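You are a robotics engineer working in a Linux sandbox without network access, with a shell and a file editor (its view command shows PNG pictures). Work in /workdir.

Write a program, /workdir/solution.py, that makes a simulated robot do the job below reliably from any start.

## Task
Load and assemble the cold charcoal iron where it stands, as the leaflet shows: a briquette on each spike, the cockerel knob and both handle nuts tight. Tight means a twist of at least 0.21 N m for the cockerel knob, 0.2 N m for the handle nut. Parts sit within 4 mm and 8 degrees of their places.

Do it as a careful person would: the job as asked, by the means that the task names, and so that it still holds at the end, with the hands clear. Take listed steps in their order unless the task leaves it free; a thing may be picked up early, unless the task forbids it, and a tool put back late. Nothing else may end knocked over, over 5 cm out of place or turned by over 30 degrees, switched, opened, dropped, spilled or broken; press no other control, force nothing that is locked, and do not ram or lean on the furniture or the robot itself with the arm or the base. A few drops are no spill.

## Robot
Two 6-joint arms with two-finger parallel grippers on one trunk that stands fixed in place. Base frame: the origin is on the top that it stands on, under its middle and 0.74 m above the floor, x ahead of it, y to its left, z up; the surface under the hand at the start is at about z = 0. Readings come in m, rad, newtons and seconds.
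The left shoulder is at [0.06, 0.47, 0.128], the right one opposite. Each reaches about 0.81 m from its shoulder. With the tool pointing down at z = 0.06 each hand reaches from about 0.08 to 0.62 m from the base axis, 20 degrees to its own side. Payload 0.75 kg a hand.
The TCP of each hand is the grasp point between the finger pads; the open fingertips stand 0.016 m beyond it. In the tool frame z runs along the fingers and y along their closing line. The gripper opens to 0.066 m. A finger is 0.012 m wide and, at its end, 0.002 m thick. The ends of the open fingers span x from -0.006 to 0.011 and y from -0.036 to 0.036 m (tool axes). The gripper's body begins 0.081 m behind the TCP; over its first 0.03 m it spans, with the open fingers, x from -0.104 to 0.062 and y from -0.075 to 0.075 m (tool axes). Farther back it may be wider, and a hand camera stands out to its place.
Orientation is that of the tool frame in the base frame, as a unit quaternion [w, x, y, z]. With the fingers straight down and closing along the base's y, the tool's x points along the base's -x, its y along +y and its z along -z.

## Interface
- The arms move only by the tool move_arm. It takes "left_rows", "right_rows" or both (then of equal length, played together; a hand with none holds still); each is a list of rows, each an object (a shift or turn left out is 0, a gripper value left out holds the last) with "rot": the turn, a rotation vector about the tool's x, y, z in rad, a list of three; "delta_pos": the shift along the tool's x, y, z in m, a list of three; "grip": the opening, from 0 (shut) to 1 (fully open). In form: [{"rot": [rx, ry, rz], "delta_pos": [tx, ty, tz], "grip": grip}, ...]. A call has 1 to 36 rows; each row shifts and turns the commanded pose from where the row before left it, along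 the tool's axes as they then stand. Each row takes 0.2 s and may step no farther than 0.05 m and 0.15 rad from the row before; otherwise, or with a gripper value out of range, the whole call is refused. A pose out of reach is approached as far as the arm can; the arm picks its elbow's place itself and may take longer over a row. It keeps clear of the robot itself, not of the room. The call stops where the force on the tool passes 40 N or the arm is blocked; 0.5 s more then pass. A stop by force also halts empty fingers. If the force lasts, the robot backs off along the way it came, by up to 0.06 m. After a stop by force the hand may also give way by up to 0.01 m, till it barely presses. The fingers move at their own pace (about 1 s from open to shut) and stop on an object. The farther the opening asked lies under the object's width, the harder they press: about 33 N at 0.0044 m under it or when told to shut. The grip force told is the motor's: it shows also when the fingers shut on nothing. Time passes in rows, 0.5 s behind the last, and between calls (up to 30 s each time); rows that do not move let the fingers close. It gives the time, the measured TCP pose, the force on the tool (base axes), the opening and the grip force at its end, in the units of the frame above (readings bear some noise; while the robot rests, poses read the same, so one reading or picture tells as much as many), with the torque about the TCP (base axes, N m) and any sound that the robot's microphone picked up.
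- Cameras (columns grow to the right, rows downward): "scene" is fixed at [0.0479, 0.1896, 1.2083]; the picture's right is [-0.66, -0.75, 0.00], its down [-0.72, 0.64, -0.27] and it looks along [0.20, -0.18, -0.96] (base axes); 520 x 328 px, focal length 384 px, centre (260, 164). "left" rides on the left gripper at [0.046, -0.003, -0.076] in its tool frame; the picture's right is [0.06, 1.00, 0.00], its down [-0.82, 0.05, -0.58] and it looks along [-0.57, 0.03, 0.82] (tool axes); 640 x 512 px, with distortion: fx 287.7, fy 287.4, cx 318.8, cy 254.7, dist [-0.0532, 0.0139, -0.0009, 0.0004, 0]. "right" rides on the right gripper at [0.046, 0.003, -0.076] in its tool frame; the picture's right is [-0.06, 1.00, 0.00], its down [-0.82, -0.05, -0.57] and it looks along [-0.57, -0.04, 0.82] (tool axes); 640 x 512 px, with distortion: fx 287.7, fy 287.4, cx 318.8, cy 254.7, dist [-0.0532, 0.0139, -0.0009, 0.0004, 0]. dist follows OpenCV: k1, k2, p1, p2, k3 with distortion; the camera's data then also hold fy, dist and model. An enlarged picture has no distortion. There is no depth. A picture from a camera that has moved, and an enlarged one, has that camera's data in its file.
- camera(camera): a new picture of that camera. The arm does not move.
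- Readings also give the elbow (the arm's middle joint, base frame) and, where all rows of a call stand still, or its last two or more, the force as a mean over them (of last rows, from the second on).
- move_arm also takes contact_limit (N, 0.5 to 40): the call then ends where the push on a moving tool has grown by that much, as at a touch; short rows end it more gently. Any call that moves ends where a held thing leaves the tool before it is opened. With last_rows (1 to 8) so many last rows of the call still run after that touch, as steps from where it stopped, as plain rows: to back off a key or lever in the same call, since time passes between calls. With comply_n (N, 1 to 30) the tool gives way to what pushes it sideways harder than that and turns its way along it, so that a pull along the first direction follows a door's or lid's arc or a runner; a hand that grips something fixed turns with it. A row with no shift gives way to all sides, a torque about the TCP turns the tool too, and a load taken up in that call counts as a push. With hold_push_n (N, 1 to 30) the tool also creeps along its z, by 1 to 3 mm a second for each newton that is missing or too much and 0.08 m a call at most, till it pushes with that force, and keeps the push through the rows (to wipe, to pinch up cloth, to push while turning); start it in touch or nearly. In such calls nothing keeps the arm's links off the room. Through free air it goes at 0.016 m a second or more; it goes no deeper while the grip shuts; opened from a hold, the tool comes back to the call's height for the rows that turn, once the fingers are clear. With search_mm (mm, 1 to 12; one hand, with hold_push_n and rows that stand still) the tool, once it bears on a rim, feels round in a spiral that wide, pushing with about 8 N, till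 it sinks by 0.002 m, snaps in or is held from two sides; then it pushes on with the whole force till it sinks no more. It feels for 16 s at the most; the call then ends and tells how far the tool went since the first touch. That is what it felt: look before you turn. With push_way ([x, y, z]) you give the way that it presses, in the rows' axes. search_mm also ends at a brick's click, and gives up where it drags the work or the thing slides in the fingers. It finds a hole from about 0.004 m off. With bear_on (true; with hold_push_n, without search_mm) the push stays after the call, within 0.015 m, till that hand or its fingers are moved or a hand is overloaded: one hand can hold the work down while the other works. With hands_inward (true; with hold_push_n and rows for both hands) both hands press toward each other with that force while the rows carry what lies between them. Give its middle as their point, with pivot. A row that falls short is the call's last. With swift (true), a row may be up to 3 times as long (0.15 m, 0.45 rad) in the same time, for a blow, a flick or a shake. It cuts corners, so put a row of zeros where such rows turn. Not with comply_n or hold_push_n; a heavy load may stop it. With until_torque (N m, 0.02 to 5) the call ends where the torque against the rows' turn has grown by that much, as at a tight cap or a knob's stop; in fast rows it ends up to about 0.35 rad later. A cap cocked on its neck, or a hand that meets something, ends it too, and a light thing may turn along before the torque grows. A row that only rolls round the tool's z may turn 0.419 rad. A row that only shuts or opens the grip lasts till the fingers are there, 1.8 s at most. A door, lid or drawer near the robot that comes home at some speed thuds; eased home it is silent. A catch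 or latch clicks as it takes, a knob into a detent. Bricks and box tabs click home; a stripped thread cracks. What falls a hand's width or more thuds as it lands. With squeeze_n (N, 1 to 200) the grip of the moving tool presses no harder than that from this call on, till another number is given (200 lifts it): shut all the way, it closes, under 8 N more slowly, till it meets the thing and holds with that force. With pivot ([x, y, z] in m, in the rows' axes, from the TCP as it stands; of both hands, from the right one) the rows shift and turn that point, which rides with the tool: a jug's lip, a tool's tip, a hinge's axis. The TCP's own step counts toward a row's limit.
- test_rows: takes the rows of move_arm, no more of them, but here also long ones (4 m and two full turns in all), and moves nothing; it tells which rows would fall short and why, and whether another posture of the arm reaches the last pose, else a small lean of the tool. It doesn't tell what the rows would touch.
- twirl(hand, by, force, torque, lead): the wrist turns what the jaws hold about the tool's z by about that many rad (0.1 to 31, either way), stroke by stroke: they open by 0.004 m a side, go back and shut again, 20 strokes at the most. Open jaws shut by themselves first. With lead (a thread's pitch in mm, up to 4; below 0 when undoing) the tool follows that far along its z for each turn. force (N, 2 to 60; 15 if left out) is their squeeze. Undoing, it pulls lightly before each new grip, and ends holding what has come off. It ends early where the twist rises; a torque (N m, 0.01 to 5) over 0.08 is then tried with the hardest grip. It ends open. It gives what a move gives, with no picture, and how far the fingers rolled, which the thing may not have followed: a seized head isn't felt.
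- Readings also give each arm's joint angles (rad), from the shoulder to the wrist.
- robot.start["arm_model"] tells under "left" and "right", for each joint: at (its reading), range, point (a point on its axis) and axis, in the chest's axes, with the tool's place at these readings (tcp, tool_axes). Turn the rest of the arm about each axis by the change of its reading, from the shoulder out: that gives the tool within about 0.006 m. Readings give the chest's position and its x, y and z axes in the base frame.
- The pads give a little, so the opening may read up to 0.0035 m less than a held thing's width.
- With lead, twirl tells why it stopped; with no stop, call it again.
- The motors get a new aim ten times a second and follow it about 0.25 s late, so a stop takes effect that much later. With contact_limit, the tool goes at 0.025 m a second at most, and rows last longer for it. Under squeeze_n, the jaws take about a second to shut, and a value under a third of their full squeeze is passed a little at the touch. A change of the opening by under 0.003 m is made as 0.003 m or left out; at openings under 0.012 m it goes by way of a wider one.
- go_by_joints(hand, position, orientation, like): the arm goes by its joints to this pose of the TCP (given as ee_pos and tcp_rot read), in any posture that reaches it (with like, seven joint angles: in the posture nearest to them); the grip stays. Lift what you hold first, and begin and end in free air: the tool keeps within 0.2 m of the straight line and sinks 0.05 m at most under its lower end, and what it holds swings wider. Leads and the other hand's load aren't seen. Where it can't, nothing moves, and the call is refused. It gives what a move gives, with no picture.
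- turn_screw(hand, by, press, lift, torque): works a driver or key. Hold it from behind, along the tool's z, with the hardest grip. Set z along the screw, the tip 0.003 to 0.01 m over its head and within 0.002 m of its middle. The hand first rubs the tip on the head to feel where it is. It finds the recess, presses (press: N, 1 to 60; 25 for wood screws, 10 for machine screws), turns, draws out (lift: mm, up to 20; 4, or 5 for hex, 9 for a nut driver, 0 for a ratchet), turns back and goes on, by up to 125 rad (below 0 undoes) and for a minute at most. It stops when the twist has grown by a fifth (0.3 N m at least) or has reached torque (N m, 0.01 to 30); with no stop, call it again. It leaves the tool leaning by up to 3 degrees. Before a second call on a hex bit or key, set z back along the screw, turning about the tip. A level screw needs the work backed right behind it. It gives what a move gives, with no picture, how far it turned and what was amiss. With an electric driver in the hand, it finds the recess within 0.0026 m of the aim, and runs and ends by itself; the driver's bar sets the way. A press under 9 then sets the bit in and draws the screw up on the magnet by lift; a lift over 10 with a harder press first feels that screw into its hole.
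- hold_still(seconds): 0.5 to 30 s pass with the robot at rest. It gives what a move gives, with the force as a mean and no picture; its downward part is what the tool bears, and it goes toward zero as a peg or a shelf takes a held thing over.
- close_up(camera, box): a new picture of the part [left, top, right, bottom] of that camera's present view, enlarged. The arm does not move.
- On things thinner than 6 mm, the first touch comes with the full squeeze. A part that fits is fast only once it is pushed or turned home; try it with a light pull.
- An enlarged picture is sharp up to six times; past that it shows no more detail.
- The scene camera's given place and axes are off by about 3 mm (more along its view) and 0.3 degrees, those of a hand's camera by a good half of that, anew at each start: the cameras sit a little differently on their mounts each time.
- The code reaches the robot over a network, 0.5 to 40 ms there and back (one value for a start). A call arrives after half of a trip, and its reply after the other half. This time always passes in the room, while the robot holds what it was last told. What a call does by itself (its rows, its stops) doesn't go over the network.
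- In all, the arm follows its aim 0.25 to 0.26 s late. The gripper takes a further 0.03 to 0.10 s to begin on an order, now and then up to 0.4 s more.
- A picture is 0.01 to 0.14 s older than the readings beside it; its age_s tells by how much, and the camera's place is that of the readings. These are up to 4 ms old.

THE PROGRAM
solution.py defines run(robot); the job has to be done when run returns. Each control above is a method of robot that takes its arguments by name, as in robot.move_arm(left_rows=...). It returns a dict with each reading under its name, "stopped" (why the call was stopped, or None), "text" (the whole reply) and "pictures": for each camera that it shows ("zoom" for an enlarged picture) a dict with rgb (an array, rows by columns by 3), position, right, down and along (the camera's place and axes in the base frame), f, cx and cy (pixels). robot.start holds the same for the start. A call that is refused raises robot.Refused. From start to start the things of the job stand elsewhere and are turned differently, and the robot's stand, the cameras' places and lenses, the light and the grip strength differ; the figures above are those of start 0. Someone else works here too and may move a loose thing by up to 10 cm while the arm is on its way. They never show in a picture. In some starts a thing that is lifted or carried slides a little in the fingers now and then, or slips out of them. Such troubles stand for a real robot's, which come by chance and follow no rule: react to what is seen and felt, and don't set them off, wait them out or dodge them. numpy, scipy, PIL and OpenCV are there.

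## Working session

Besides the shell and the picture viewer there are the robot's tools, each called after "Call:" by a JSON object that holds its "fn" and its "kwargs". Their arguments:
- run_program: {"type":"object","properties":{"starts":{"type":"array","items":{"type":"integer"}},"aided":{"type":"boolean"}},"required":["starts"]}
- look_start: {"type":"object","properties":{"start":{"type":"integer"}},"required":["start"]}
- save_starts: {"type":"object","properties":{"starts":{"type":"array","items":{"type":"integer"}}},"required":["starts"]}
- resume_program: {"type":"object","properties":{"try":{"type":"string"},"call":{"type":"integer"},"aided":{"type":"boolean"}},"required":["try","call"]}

Start 0 reads:
t: 0.0
left_ee_pos: [0.3961, 0.4708, 0.2697]
left_tcp_rot: [-0.006, 0.0, 1.0, 0.001]
left_wrist_force: [0.4, -0.2, -0.2]
left_wrist_torque: [0.02, 0.03, 0.01]
left_width: 0.066
left_grip_force: 0.1
left_joint angles: [-0.002, -0.061, 0.0, 1.504, -0.002, 1.71, -0.003]
left_elbow: [0.1009, 0.4698, 0.431]
right_ee_pos: [0.3486, -0.2997, 0.2743]
right_tcp_rot: [-0.006, -0.003, 1.0, -0.003]
right_wrist_force: [-0.1, 0.5, -0.1]
right_wrist_torque: [0.0, -0.01, 0.03]
right_width: 0.066
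right_grip_force: 0.1
right_joint angles: [0.532, -0.063, 0.0, 1.491, 0.002, 1.728, 0.527]
right_elbow: [0.0951, -0.449, 0.431]
chest position: [-0.0, -0.0, 0.128]
chest axes: [[1.0, 0.0004, 0.0], [-0.0004, 1.0, 0.0], [0.0, 0.0, 1.0]]
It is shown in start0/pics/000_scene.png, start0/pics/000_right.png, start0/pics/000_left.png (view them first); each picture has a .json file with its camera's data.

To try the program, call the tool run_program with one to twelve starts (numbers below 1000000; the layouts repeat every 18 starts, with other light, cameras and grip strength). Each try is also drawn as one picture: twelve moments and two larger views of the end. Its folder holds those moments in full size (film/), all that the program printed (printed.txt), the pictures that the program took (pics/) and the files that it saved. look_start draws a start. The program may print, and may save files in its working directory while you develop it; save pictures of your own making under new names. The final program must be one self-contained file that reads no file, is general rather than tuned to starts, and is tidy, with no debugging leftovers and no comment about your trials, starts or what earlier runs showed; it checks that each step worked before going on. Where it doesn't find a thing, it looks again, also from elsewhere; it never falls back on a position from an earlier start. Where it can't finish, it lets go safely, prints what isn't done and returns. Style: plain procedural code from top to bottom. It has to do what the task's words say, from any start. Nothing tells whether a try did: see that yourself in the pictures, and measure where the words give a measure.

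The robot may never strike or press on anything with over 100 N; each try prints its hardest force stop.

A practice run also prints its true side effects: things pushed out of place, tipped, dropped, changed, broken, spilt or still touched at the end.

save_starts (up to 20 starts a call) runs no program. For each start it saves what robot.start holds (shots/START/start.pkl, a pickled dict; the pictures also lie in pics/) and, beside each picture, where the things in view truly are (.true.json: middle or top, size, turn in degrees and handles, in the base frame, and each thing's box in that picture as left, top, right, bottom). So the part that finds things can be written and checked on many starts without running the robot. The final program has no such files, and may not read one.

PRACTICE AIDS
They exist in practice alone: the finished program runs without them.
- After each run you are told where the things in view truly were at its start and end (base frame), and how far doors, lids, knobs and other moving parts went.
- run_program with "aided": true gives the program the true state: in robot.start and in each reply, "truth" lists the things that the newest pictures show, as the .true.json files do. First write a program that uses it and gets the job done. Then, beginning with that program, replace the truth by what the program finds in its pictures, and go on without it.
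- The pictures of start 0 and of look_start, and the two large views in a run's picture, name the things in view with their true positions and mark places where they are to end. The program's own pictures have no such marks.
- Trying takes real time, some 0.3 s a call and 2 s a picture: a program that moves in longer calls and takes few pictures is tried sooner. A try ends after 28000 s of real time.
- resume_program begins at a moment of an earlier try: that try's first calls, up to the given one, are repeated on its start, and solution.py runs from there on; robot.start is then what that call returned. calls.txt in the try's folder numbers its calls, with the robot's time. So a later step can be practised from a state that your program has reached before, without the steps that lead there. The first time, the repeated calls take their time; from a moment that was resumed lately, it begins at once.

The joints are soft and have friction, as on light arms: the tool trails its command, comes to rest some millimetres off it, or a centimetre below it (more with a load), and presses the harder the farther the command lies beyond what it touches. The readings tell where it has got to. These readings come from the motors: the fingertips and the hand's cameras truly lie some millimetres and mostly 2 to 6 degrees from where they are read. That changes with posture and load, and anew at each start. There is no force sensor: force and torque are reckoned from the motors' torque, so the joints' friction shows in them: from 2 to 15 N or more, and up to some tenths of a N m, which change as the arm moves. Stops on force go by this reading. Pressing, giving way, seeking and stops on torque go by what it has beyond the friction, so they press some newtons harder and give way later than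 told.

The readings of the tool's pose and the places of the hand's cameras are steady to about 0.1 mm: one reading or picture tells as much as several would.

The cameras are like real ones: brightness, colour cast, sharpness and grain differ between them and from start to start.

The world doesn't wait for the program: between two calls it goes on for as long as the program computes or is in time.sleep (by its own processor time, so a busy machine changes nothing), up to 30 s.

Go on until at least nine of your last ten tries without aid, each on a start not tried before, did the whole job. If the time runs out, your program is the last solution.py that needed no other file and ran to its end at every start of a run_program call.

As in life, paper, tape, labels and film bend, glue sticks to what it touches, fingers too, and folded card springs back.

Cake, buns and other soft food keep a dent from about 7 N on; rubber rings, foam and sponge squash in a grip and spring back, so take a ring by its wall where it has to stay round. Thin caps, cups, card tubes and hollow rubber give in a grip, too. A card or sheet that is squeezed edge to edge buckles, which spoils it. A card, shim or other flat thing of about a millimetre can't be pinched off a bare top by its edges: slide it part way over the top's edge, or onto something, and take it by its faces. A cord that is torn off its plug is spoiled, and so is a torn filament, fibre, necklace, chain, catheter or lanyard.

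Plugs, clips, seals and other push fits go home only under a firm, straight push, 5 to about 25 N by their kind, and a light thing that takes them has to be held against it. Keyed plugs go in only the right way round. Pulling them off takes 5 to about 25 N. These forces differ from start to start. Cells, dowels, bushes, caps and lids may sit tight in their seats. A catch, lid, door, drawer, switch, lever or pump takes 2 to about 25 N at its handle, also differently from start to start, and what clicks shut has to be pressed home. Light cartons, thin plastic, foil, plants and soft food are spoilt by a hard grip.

```bash
cd /workdir; ls -laR . | head -50; cat start0/pics/*.json; nproc; free -g; python3 -c "import cv2, scipy, numpy; print(cv2.__version__, scipy.__version__, numpy.__version__)"
```

```text
.:
total 16
drwxr-xr-x  4 agent agent 4096 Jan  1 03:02 .
drwxr-xr-x 22 root  root  4096 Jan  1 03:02 ..
drwxr-xr-x  2 agent agent 4096 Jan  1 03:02 pics
drwxr-xr-x  3 agent agent 4096 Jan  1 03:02 start0

./pics:
total 8
drwxr-xr-x 2 agent agent 4096 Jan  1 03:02 .
drwxr-xr-x 4 agent agent 4096 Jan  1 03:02 ..

./start0:
total 12
drwxr-xr-x 3 agent agent 4096 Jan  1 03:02 .
drwxr-xr-x 4 agent agent 4096 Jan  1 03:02 ..
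drwxr-xr-x 2 agent agent 4096 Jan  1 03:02 pics

./start0/pics:
total 1184
drwxr-xr-x 2 agent agent   4096 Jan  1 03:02 .
drwxr-xr-x 3 agent agent   4096 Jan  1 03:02 ..
-rw-r--r-- 1 agent agent    274 Jan  1  1970 000_left.json
-rw-r--r-- 1 agent agent 481012 Jan  1  1970 000_left.png
-rw-r--r-- 1 agent agent    280 Jan  1  1970 000_right.json
-rw-r--r-- 1 agent agent 406150 Jan  1  1970 000_right.png
-rw-r--r-- 1 agent agent    196 Jan  1  1970 000_scene.json
-rw-r--r-- 1 agent agent 298505 Jan  1  1970 000_scene.png
{"position": [0.351, 0.468, 0.346], "right": [-0.0598, 0.9982, 0.0012], "down": [0.8237, 0.0487, 0.5649], "along": [0.5639, 0.0348, -0.8252], "f": 287.7, "cx": 318.8, "cy": 254.7, "fy": 287.4, "dist": [-0.0532, 0.0139, -0.0009, 0.0004, 0], "model": "radial", "age_s": 0.036}{"position": [0.3029, -0.2966, 0.3512], "right": [0.0545, 0.9984, -0.0083], "down": [0.8243, -0.0403, 0.5647], "along": [0.5636, -0.0376, -0.8252], "f": 287.7, "cx": 318.8, "cy": 254.7, "fy": 287.4, "dist": [-0.0532, 0.0139, -0.0009, 0.0004, 0], "model": "radial", "age_s": 0.036}{"position": [0.0479, 0.1896, 1.2083], "right": [-0.6646, -0.7472, 0.0], "down": [-0.7188, 0.6393, -0.273], "along": [0.204, -0.1814, -0.962], "f": 383.6, "cx": 260.0, "cy": 164.0, "age_s": 0.091}2
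               total        used        free      shared  buff/cache   available
Mem:               3           0           3           0           0           3
Swap:              0           0           0
4.12.0 1.16.1 2.3.5
```

View /workdir/start0/pics/000_scene.png

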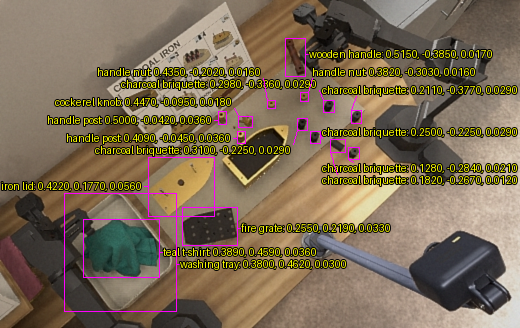

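View /workdir/start0/pics/000_right.png

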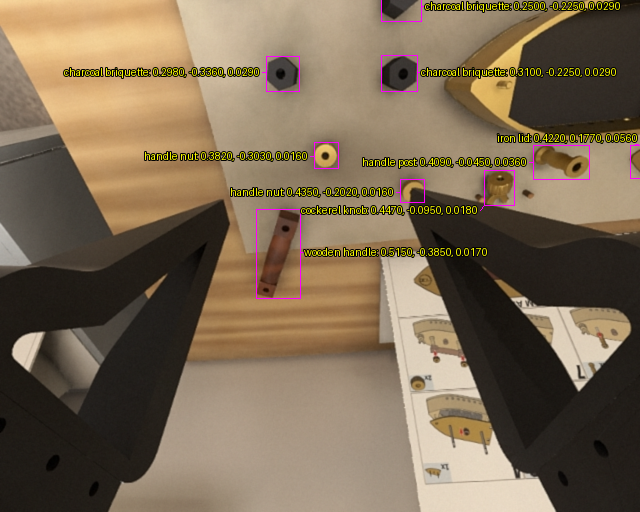

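View /workdir/start0/pics/000_left.png

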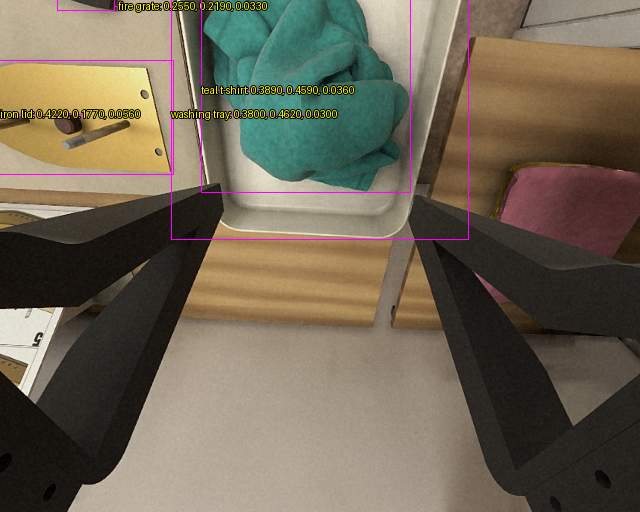

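Call:
{"fn": "save_starts", "kwargs": {"starts": [0,1,2,3,4,5,6,7,8,9,10,11,12,13,14,15,16,17]}}

```text
shots/0: start.pkl, pics/000_scene.true.json, pics/000_right.true.json, pics/000_left.true.json
shots/1: start.pkl, pics/000_scene.true.json, pics/000_right.true.json, pics/000_left.true.json
shots/2: start.pkl, pics/000_scene.true.json, pics/000_right.true.json, pics/000_left.true.json
shots/3: start.pkl, pics/000_scene.true.json, pics/000_right.true.json, pics/000_left.true.json
shots/4: start.pkl, pics/000_scene.true.json, pics/000_right.true.json, pics/000_left.true.json
shots/5: start.pkl, pics/000_scene.true.json, pics/000_right.true.json, pics/000_left.true.json
shots/6: start.pkl, pics/000_scene.true.json, pics/000_right.true.json, pics/000_left.true.json
shots/7: start.pkl, pics/000_scene.true.json, pics/000_right.true.json, pics/000_left.true.json
shots/8: start.pkl, pics/000_scene.true.json, pics/000_right.true.json, pics/000_left.true.json
shots/9: start.pkl, pics/000_scene.true.json, pics/000_right.true.json, pics/000_left.true.json
shots/10: start.pkl, pics/000_scene.true.json, pics/000_right.true.json, pics/000_left.true.json
shots/11: start.pkl, pics/000_scene.true.json, pics/000_right.true.json, pics/000_left.true.json
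shots/12: start.pkl, pics/000_scene.true.json, pics/000_right.true.json, pics/000_left.true.json
shots/13: start.pkl, pics/000_scene.true.json, pics/000_right.true.json, pics/000_left.true.json
shots/14: start.pkl, pics/000_scene.true.json, pics/000_right.true.json, pics/000_left.true.json
shots/15: start.pkl, pics/000_scene.true.json, pics/000_right.true.json, pics/000_left.true.json
shots/16: start.pkl, pics/000_scene.true.json, pics/000_right.true.json, pics/000_left.true.json
shots/17: start.pkl, pics/000_scene.true.json, pics/000_right.true.json, pics/000_left.true.json
```

Call:
{"fn": "look_start", "kwargs": {"start": 1}}

```text
t: 0.0
left_ee_pos: [0.2878, 0.0029, 0.2328]
left_tcp_rot: [-0.005, 0.003, 1.0, 0.009]
left_wrist_force: [0.8, -1.4, -0.8]
left_wrist_torque: [0.3, 0.14, 0.03]
left_width: 0.0659
left_grip_force: 0.1
left_joint angles: [1.117, 0.843, 0.0, 0.206, 0.002, 2.112, 1.112]
left_elbow: [0.1758, 0.2327, 0.283]
right_ee_pos: [0.2597, -0.3659, 0.3441]
right_tcp_rot: [-0.004, 0.0, 1.0, -0.003]
right_wrist_force: [0.9, -0.1, -0.1]
right_wrist_torque: [0.0, -0.03, 0.0]
right_width: 0.0659
right_grip_force: 0.1
right_joint angles: [0.48, -0.361, 0.0, 1.541, 0.0, 1.972, 0.48]
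right_elbow: [0.0161, -0.493, 0.4301]
chest position: [-0.0001, 0.0001, 0.128]
chest axes: [[1.0, 0.0004, 0.0], [-0.0004, 1.0, 0.0], [0.0, 0.0, 1.0]]
pictures: runs/002_start1/pics/000_scene.png, runs/002_start1/pics/000_right.png, runs/002_start1/pics/000_left.png
```

```bash
cd /workdir; ls -R shots/0; cat shots/0/pics/000_scene.true.json; echo; python3 -c "
import pickle
s=pickle.load(open('shots/0/start.pkl','rb'))
for k,v in s.items():
    if k=='pictures':
        for c,p in v.items():
            print(c,{a:(b if a!='rgb' else b.shape) for a,b in p.items()})
    else: print(k,':',v)
"
```

```text
shots/0:
pics
start.pkl

shots/0/pics:
000_left.json
000_left.png
000_left.true.json
000_right.json
000_right.png
000_right.true.json
000_scene.json
000_scene.png
000_scene.true.json
{"time_s": 0.0, "things": [{"name": "fire grate", "centre": [0.255, 0.219, 0.033], "size": [0.159, 0.094, 0.05], "yaw": 61.0, "tilt": 0, "foot_top_z": [0.008, 0.058], "box": [182, 207, 237, 245]}, {"name": "charcoal briquette", "centre": [0.25, -0.225, 0.029], "size": [0.025, 0.028, 0.042], "yaw": -90.0, "tilt": 0, "foot_top_z": [0.008, 0.05], "box": [310, 131, 320, 143]}, {"name": "charcoal briquette", "centre": [0.211, -0.377, 0.029], "size": [0.025, 0.028, 0.042], "yaw": -133.0, "tilt": 0, "foot_top_z": [0.008, 0.05], "box": [351, 110, 361, 123]}, {"name": "charcoal briquette", "centre": [0.128, -0.284, 0.021], "size": [0.025, 0.028, 0.042], "yaw": -117.0, "tilt": 0, "foot_top_z": [0.0, 0.042], "box": [348, 147, 359, 159]}, {"name": "charcoal briquette", "centre": [0.31, -0.225, 0.029], "size": [0.025, 0.028, 0.042], "yaw": -90.0, "tilt": 0, "foot_top_z": [0.008, 0.05], "box": [297, 118, 307, 130]}, {"name": "charcoal briquette", "centre": [0.298, -0.336, 0.029], "size": [0.025, 0.028, 0.042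], "yaw": -107.0, "tilt": 0, "foot_top_z": [0.008, 0.05], "box": [323, 100, 334, 112]}, {"name": "charcoal briquette", "centre": [0.182, -0.267, 0.012], "size": [0.025, 0.028, 0.042], "yaw": 52.0, "tilt": 90, "foot_top_z": [0.0, 0.025], "box": [330, 139, 345, 152]}, {"name": "iron lid", "centre": [0.422, 0.177, 0.056], "size": [0.227, 0.108, 0.095], "yaw": -90.0, "tilt": 0, "foot_top_z": [0.008, 0.103], "box": [148, 157, 214, 216]}, {"name": "handle post", "centre": [0.5, -0.042, 0.036], "size": [0.022, 0.022, 0.055], "yaw": -136.0, "tilt": 0, "foot_top_z": [0.008, 0.063], "box": [218, 111, 226, 124]}, {"name": "handle post", "centre": [0.409, -0.045, 0.036], "size": [0.022, 0.022, 0.055], "yaw": -70.0, "tilt": 0, "foot_top_z": [0.008, 0.063], "box": [237, 131, 245, 143]}, {"name": "wooden handle", "centre": [0.515, -0.385, 0.017], "size": [0.144, 0.028, 0.02], "yaw": -25.0, "tilt": 6, "foot_top_z": [0.0, 0.034], "box": [285, 38, 305, 76]}, {"name": "cockerel knob", "centre": [0.447, -0.095, 0.018], "size": [0.028, 0.026, 0.044], "yaw": 104.0, "tilt": 110, "foot_top_z": [-0.002, 0.038], "box": [238, 116, 252, 127]}, {"name": "handle nut", "centre": [0.435, -0.202, 0.016], "size": [0.026, 0.026, 0.016], "yaw": -15.0, "tilt": 0, "foot_top_z": [0.008, 0.024], "box": [267, 100, 275, 108]}, {"name": "handle nut", "centre": [0.382, -0.303, 0.016], "size": [0.026, 0.026, 0.016], "yaw": -136.0, "tilt": 0, "foot_top_z": [0.008, 0.024], "box": [300, 92, 308, 101]}, {"name": "teal t-shirt", "centre": [0.389, 0.459, 0.036], "corners": [[0.271, 0.412, 0.012], [0.354, 0.36, 0.006], [0.489, 0.53, 0.008], [0.439, 0.56, 0.008]], "top_z": 0.115, "own_corners": [[0.385, 0.538, 0.005], [0.393, 0.466, 0.005], [0.291, 0.41, 0.005], [0.466, 0.514, 0.005]], "lies_open": 0.21, "neck": [0.366, 0.375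, 0.009], "box": [83, 219, 159, 277]}, {"name": "washing tray", "centre": [0.38, 0.462, 0.03], "size": [0.218, 0.29, 0.06], "yaw": -90.0, "tilt": 0, "foot_top_z": [0.0, 0.06], "box": [64, 193, 176, 311]}]}
stopped : None
text : t: 0.0
left_ee_pos: [0.3961, 0.4708, 0.2697]
left_tcp_rot: [-0.006, 0.0, 1.0, 0.001]
left_wrist_force: [0.4, -0.2, -0.2]
left_wrist_torque: [0.02, 0.03, 0.01]
left_width: 0.066
left_grip_force: 0.1
left_joint angles: [-0.002, -0.061, 0.0, 1.504, -0.002, 1.71, -0.003]
left_elbow: [0.1009, 0.4698, 0.431]
right_ee_pos: [0.3486, -0.2997, 0.2743]
right_tcp_rot: [-0.006, -0.003, 1.0, -0.003]
right_wrist_force: [-0.1, 0.5, -0.1]
right_wrist_torque: [0.0, -0.01, 0.03]
right_width: 0.066
right_grip_force: 0.1
right_joint angles: [0.532, -0.063, 0.0, 1.491, 0.002, 1.728, 0.527]
right_elbow: [0.0951, -0.449, 0.431]
chest position: [-0.0, -0.0, 0.128]
chest axes: [[1.0, 0.0004, 0.0], [-0.0004, 1.0, 0.0], [0.0, 0.0, 1.0]]
t : 0.0
left_ee_pos : [0.3961, 0.4708, 0.2697]
left_tcp_rot : [-0.006, 0.0, 1.0, 0.001]
left_wrist_force : [0.4, -0.2, -0.2]
left_wrist_torque : [0.02, 0.03, 0.01]
left_width : 0.066
left_grip_force : 0.1
left_joint angles : [-0.002, -0.061, 0.0, 1.504, -0.002, 1.71, -0.003]
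left_elbow : [0.1009, 0.4698, 0.431]
right_ee_pos : [0.3486, -0.2997, 0.2743]
right_tcp_rot : [-0.006, -0.003, 1.0, -0.003]
right_wrist_force : [-0.1, 0.5, -0.1]
right_wrist_torque : [0.0, -0.01, 0.03]
right_width : 0.066
right_grip_force : 0.1
right_joint angles : [0.532, -0.063, 0.0, 1.491, 0.002, 1.728, 0.527]
right_elbow : [0.0951, -0.449, 0.431]
chest position : [-0.0, -0.0, 0.128]
chest axes : [[1.0, 0.0004, 0.0], [-0.0004, 1.0, 0.0], [0.0, 0.0, 1.0]]
scene {'position': array([0.0479, 0.1896, 1.2083]), 'right': array([-0.6646, -0.7472,  0.    ]), 'down': array([-0.7188,  0.6393, -0.273 ]), 'along': array([ 0.204 , -0.1814, -0.962 ]), 'f': 383.6, 'cx': 260.0, 'cy': 164.0, 'age_s': 0.091, 'rgb': (328, 520, 3)}
right {'position': array([ 0.3029, -0.2966,  0.3512]), 'right': array([ 0.0545,  0.9984, -0.0083]), 'down': array([ 0.8243, -0.0403,  0.5647]), 'along': array([ 0.5636, -0.0376, -0.8252]), 'f': 287.7, 'cx': 318.8, 'cy': 254.7, 'fy': 287.4, 'dist': array([-0.0532,  0.0139, -0.0009,  0.0004,  0.    ]), 'model': 'radial', 'age_s': 0.036, 'rgb': (512, 640, 3)}
left {'position': array([0.351, 0.468, 0.346]), 'right': array([-0.0598,  0.9982,  0.0012]), 'down': array([0.8237, 0.0487, 0.5649]), 'along': array([ 0.5639,  0.0348, -0.8252]), 'f': 287.7, 'cx': 318.8, 'cy': 254.7, 'fy': 287.4, 'dist': array([-0.0532,  0.0139, -0.0009,  0.0004,  0.    ]), 'model': 'radial', 'age_s': 0.036, 'rgb': (512, 640, 3)}
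arm_model : {'left': {'at': [-0.00122, -0.06039, 0.0, 1.50378, -0.00192, 1.71112, -0.00332], 'range': [[-3.05433, 3.05433], [-1.81514, 1.22173], [0.0, 0.0], [0.03491, 3.10669], [-3.05433, 3.05433], [-1.8326, 2.19911], [-3.05433, 3.05433]], 'point': [[0.06, 0.47, -0.048], [0.06, 0.47, 0.0], [0.06, 0.47, 0.0], [0.1013, 0.47, 0.3031], [0.2997, 0.4703, 0.3285], [0.3989, 0.4704, 0.3413], [0.3975, 0.4706, 0.2365]], 'axis': [[0.0, 0.0, -1.0], [-0.0012, 1.0, 0.0], [0.0, 0.0, 0.0], [-0.0012, 1.0, 0.0], [-0.9919, -0.0012, -0.1272], [-0.0014, 1.0, 0.002], [0.0128, -0.002, 0.9999]], 'slides': [False, False, False, False, False, False, False], 'tcp': [0.3964, 0.4708, 0.1415], 'tool_axes': [[-0.9999, 0.0011, 0.012], [0.0011, 1.0, 0.002], [-0.012, 0.002, -0.9999]]}, 'right': {'at': [0.53163, -0.06248, 0.0, 1.49051, 0.00175, 1.7277, 0.52709], 'range': [[-3.05433, 3.05433], [-1.81514, 1.22173], [0.0, 0.0], [0.03491, 3.10669], [-3.05433, 3.05433], [-1.8326, 2.19911], [-3.05433, 3.05433]], 'point': [[0.06, -0.47, -0.048], [0.06, -0.47, 0.0], [0.06, -0.47, 0.0], [0.0951, -0.4494, 0.3032], [0.2657, -0.349, 0.3316], [0.351, -0.2988, 0.3459], [0.3497, -0.2994, 0.2411]], 'axis': [[0.0, 0.0, 1.0], [-0.507, 0.862, 0.0], [0.0, 0.0, 0.0], [-0.507, 0.862, 0.0], [0.8532, 0.5018, 0.1424], [-0.5072, 0.8618, 0.0017], [-0.013, -0.0057, -0.9999]], 'slides': [False, False, False, False, False, False, False], 'tcp': [0.3485, -0.3, 0.1462], 'tool_axes': [[-0.9999, -0.004, 0.0122], [-0.0041, 1.0, -0.0056], [-0.0122, -0.0057, -0.9999]]}}
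```

```bash
cd /workdir; mkdir -p tmp; python3 -c "
import pickle, numpy as np, cv2
ims=[]
for i in range(18):
    s=pickle.load(open(f'shots/{i}/start.pkl','rb'))
    im=s['pictures']['scene']['rgb'][:,:,::-1].copy()
    cv2.putText(im,str(i),(5,20),0,0.7,(0,0,255),2)
    ims.append(im)
    print(i,im.shape,s['pictures']['scene']['position'],s['pictures']['scene']['along'],s['pictures']['scene']['f'], s['left_ee_pos'], s['right_ee_pos'])
for k in range(2):
    g=np.vstack([np.hstack(ims[k*9+r*3:k*9+r*3+3]) for r in range(3)])
    cv2.imwrite(f'tmp/scenes{k}.png',g)
"
```

```text
0 (328, 520, 3) [0.0479 0.1896 1.2083] [ 0.204  -0.1814 -0.962 ] 383.6 [0.3961, 0.4708, 0.2697] [0.3486, -0.2997, 0.2743]
1 (328, 520, 3) [-0.5457  0.8047  1.3927] [ 0.4577 -0.5102 -0.7281] 450.6 [0.2878, 0.0029, 0.2328] [0.2597, -0.3659, 0.3441]
2 (328, 520, 3) [-0.1048 -0.2225  1.0261] [ 0.2785  0.168  -0.9456] 313.4 [0.2878, 0.0154, 0.2375] [0.3047, -0.3367, 0.2655]
3 (328, 520, 3) [-0.1518 -0.1155  1.122 ] [ 0.2446  0.0735 -0.9668] 360.6 [0.3479, 0.0597, 0.2343] [0.3295, -0.2571, 0.2367]
4 (328, 520, 3) [-0.0038 -0.0113  1.1824] [ 0.1703  0.03   -0.9849] 345.3 [0.3952, 0.4699, 0.2032] [0.3082, -0.2832, 0.3374]
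5 (328, 520, 3) [-0.1952 -0.1029  1.3637] [ 0.3463  0.0303 -0.9376] 450.6 [0.3479, 0.0592, 0.2346] [0.2707, -0.2279, 0.3081]
6 (328, 520, 3) [-0.0047  0.2076  1.1094] [ 0.2835 -0.2038 -0.9371] 378.2 [0.397, 0.4693, 0.3059] [0.2729, -0.2246, 0.3111]
7 (328, 520, 3) [-0.0874 -0.2789  1.0386] [ 0.2903  0.1888 -0.9381] 320.2 [0.288, 0.0138, 0.2341] [0.3685, -0.4127, 0.2992]
8 (328, 520, 3) [ 0.0817 -0.073   1.1077] [ 0.1839  0.0066 -0.9829] 433.0 [0.2874, 0.0257, 0.2561] [0.3765, -0.3253, 0.279]
9 (328, 520, 3) [ 0.0499 -0.1097  1.1964] [ 0.2125  0.052  -0.9758] 282.9 [0.3966, 0.4703, 0.2888] [0.3777, -0.3856, 0.2946]
10 (328, 520, 3) [-0.0316  0.0374  1.0641] [ 0.1946 -0.0849 -0.9772] 339.5 [0.346, 0.0674, 0.2341] [0.2981, -0.2928, 0.3038]
11 (328, 520, 3) [-0.6114 -1.7007  1.2816] [ 0.4283  0.7336 -0.5277] 450.6 [0.2871, 0.0299, 0.2343] [0.2651, -0.324, 0.3606]
12 (328, 520, 3) [-0.2654 -0.0405  1.3628] [ 0.3548  0.0286 -0.9345] 450.6 [0.2884, 0.0095, 0.2343] [0.2887, -0.2044, 0.3076]
13 (328, 520, 3) [ 0.0377 -0.1013  1.0545] [ 0.1974  0.0061 -0.9803] 362.0 [0.2879, 0.0174, 0.234] [0.3148, -0.3933, 0.2891]
14 (328, 520, 3) [-0.0076  0.0079  1.039 ] [ 0.205  -0.0969 -0.9739] 320.4 [0.2865, 0.0319, 0.2347] [0.3043, -0.287, 0.3451]
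15 (328, 520, 3) [-0.0936  0.525   0.9778] [ 0.2724 -0.5296 -0.8033] 369.0 [0.3005, 0.4707, 0.325] [0.2834, -0.3584, 0.3318]
16 (328, 520, 3) [0.0849 0.0905 1.1473] [ 0.1737 -0.0888 -0.9808] 372.3 [0.3964, 0.471, 0.2587] [0.2809, -0.3774, 0.2641]
17 (328, 520, 3) [-0.1263  0.1021  1.0975] [ 0.3724 -0.0628 -0.9259] 439.6 [0.3954, 0.4691, 0.2033] [0.3015, -0.3279, 0.3374]
```

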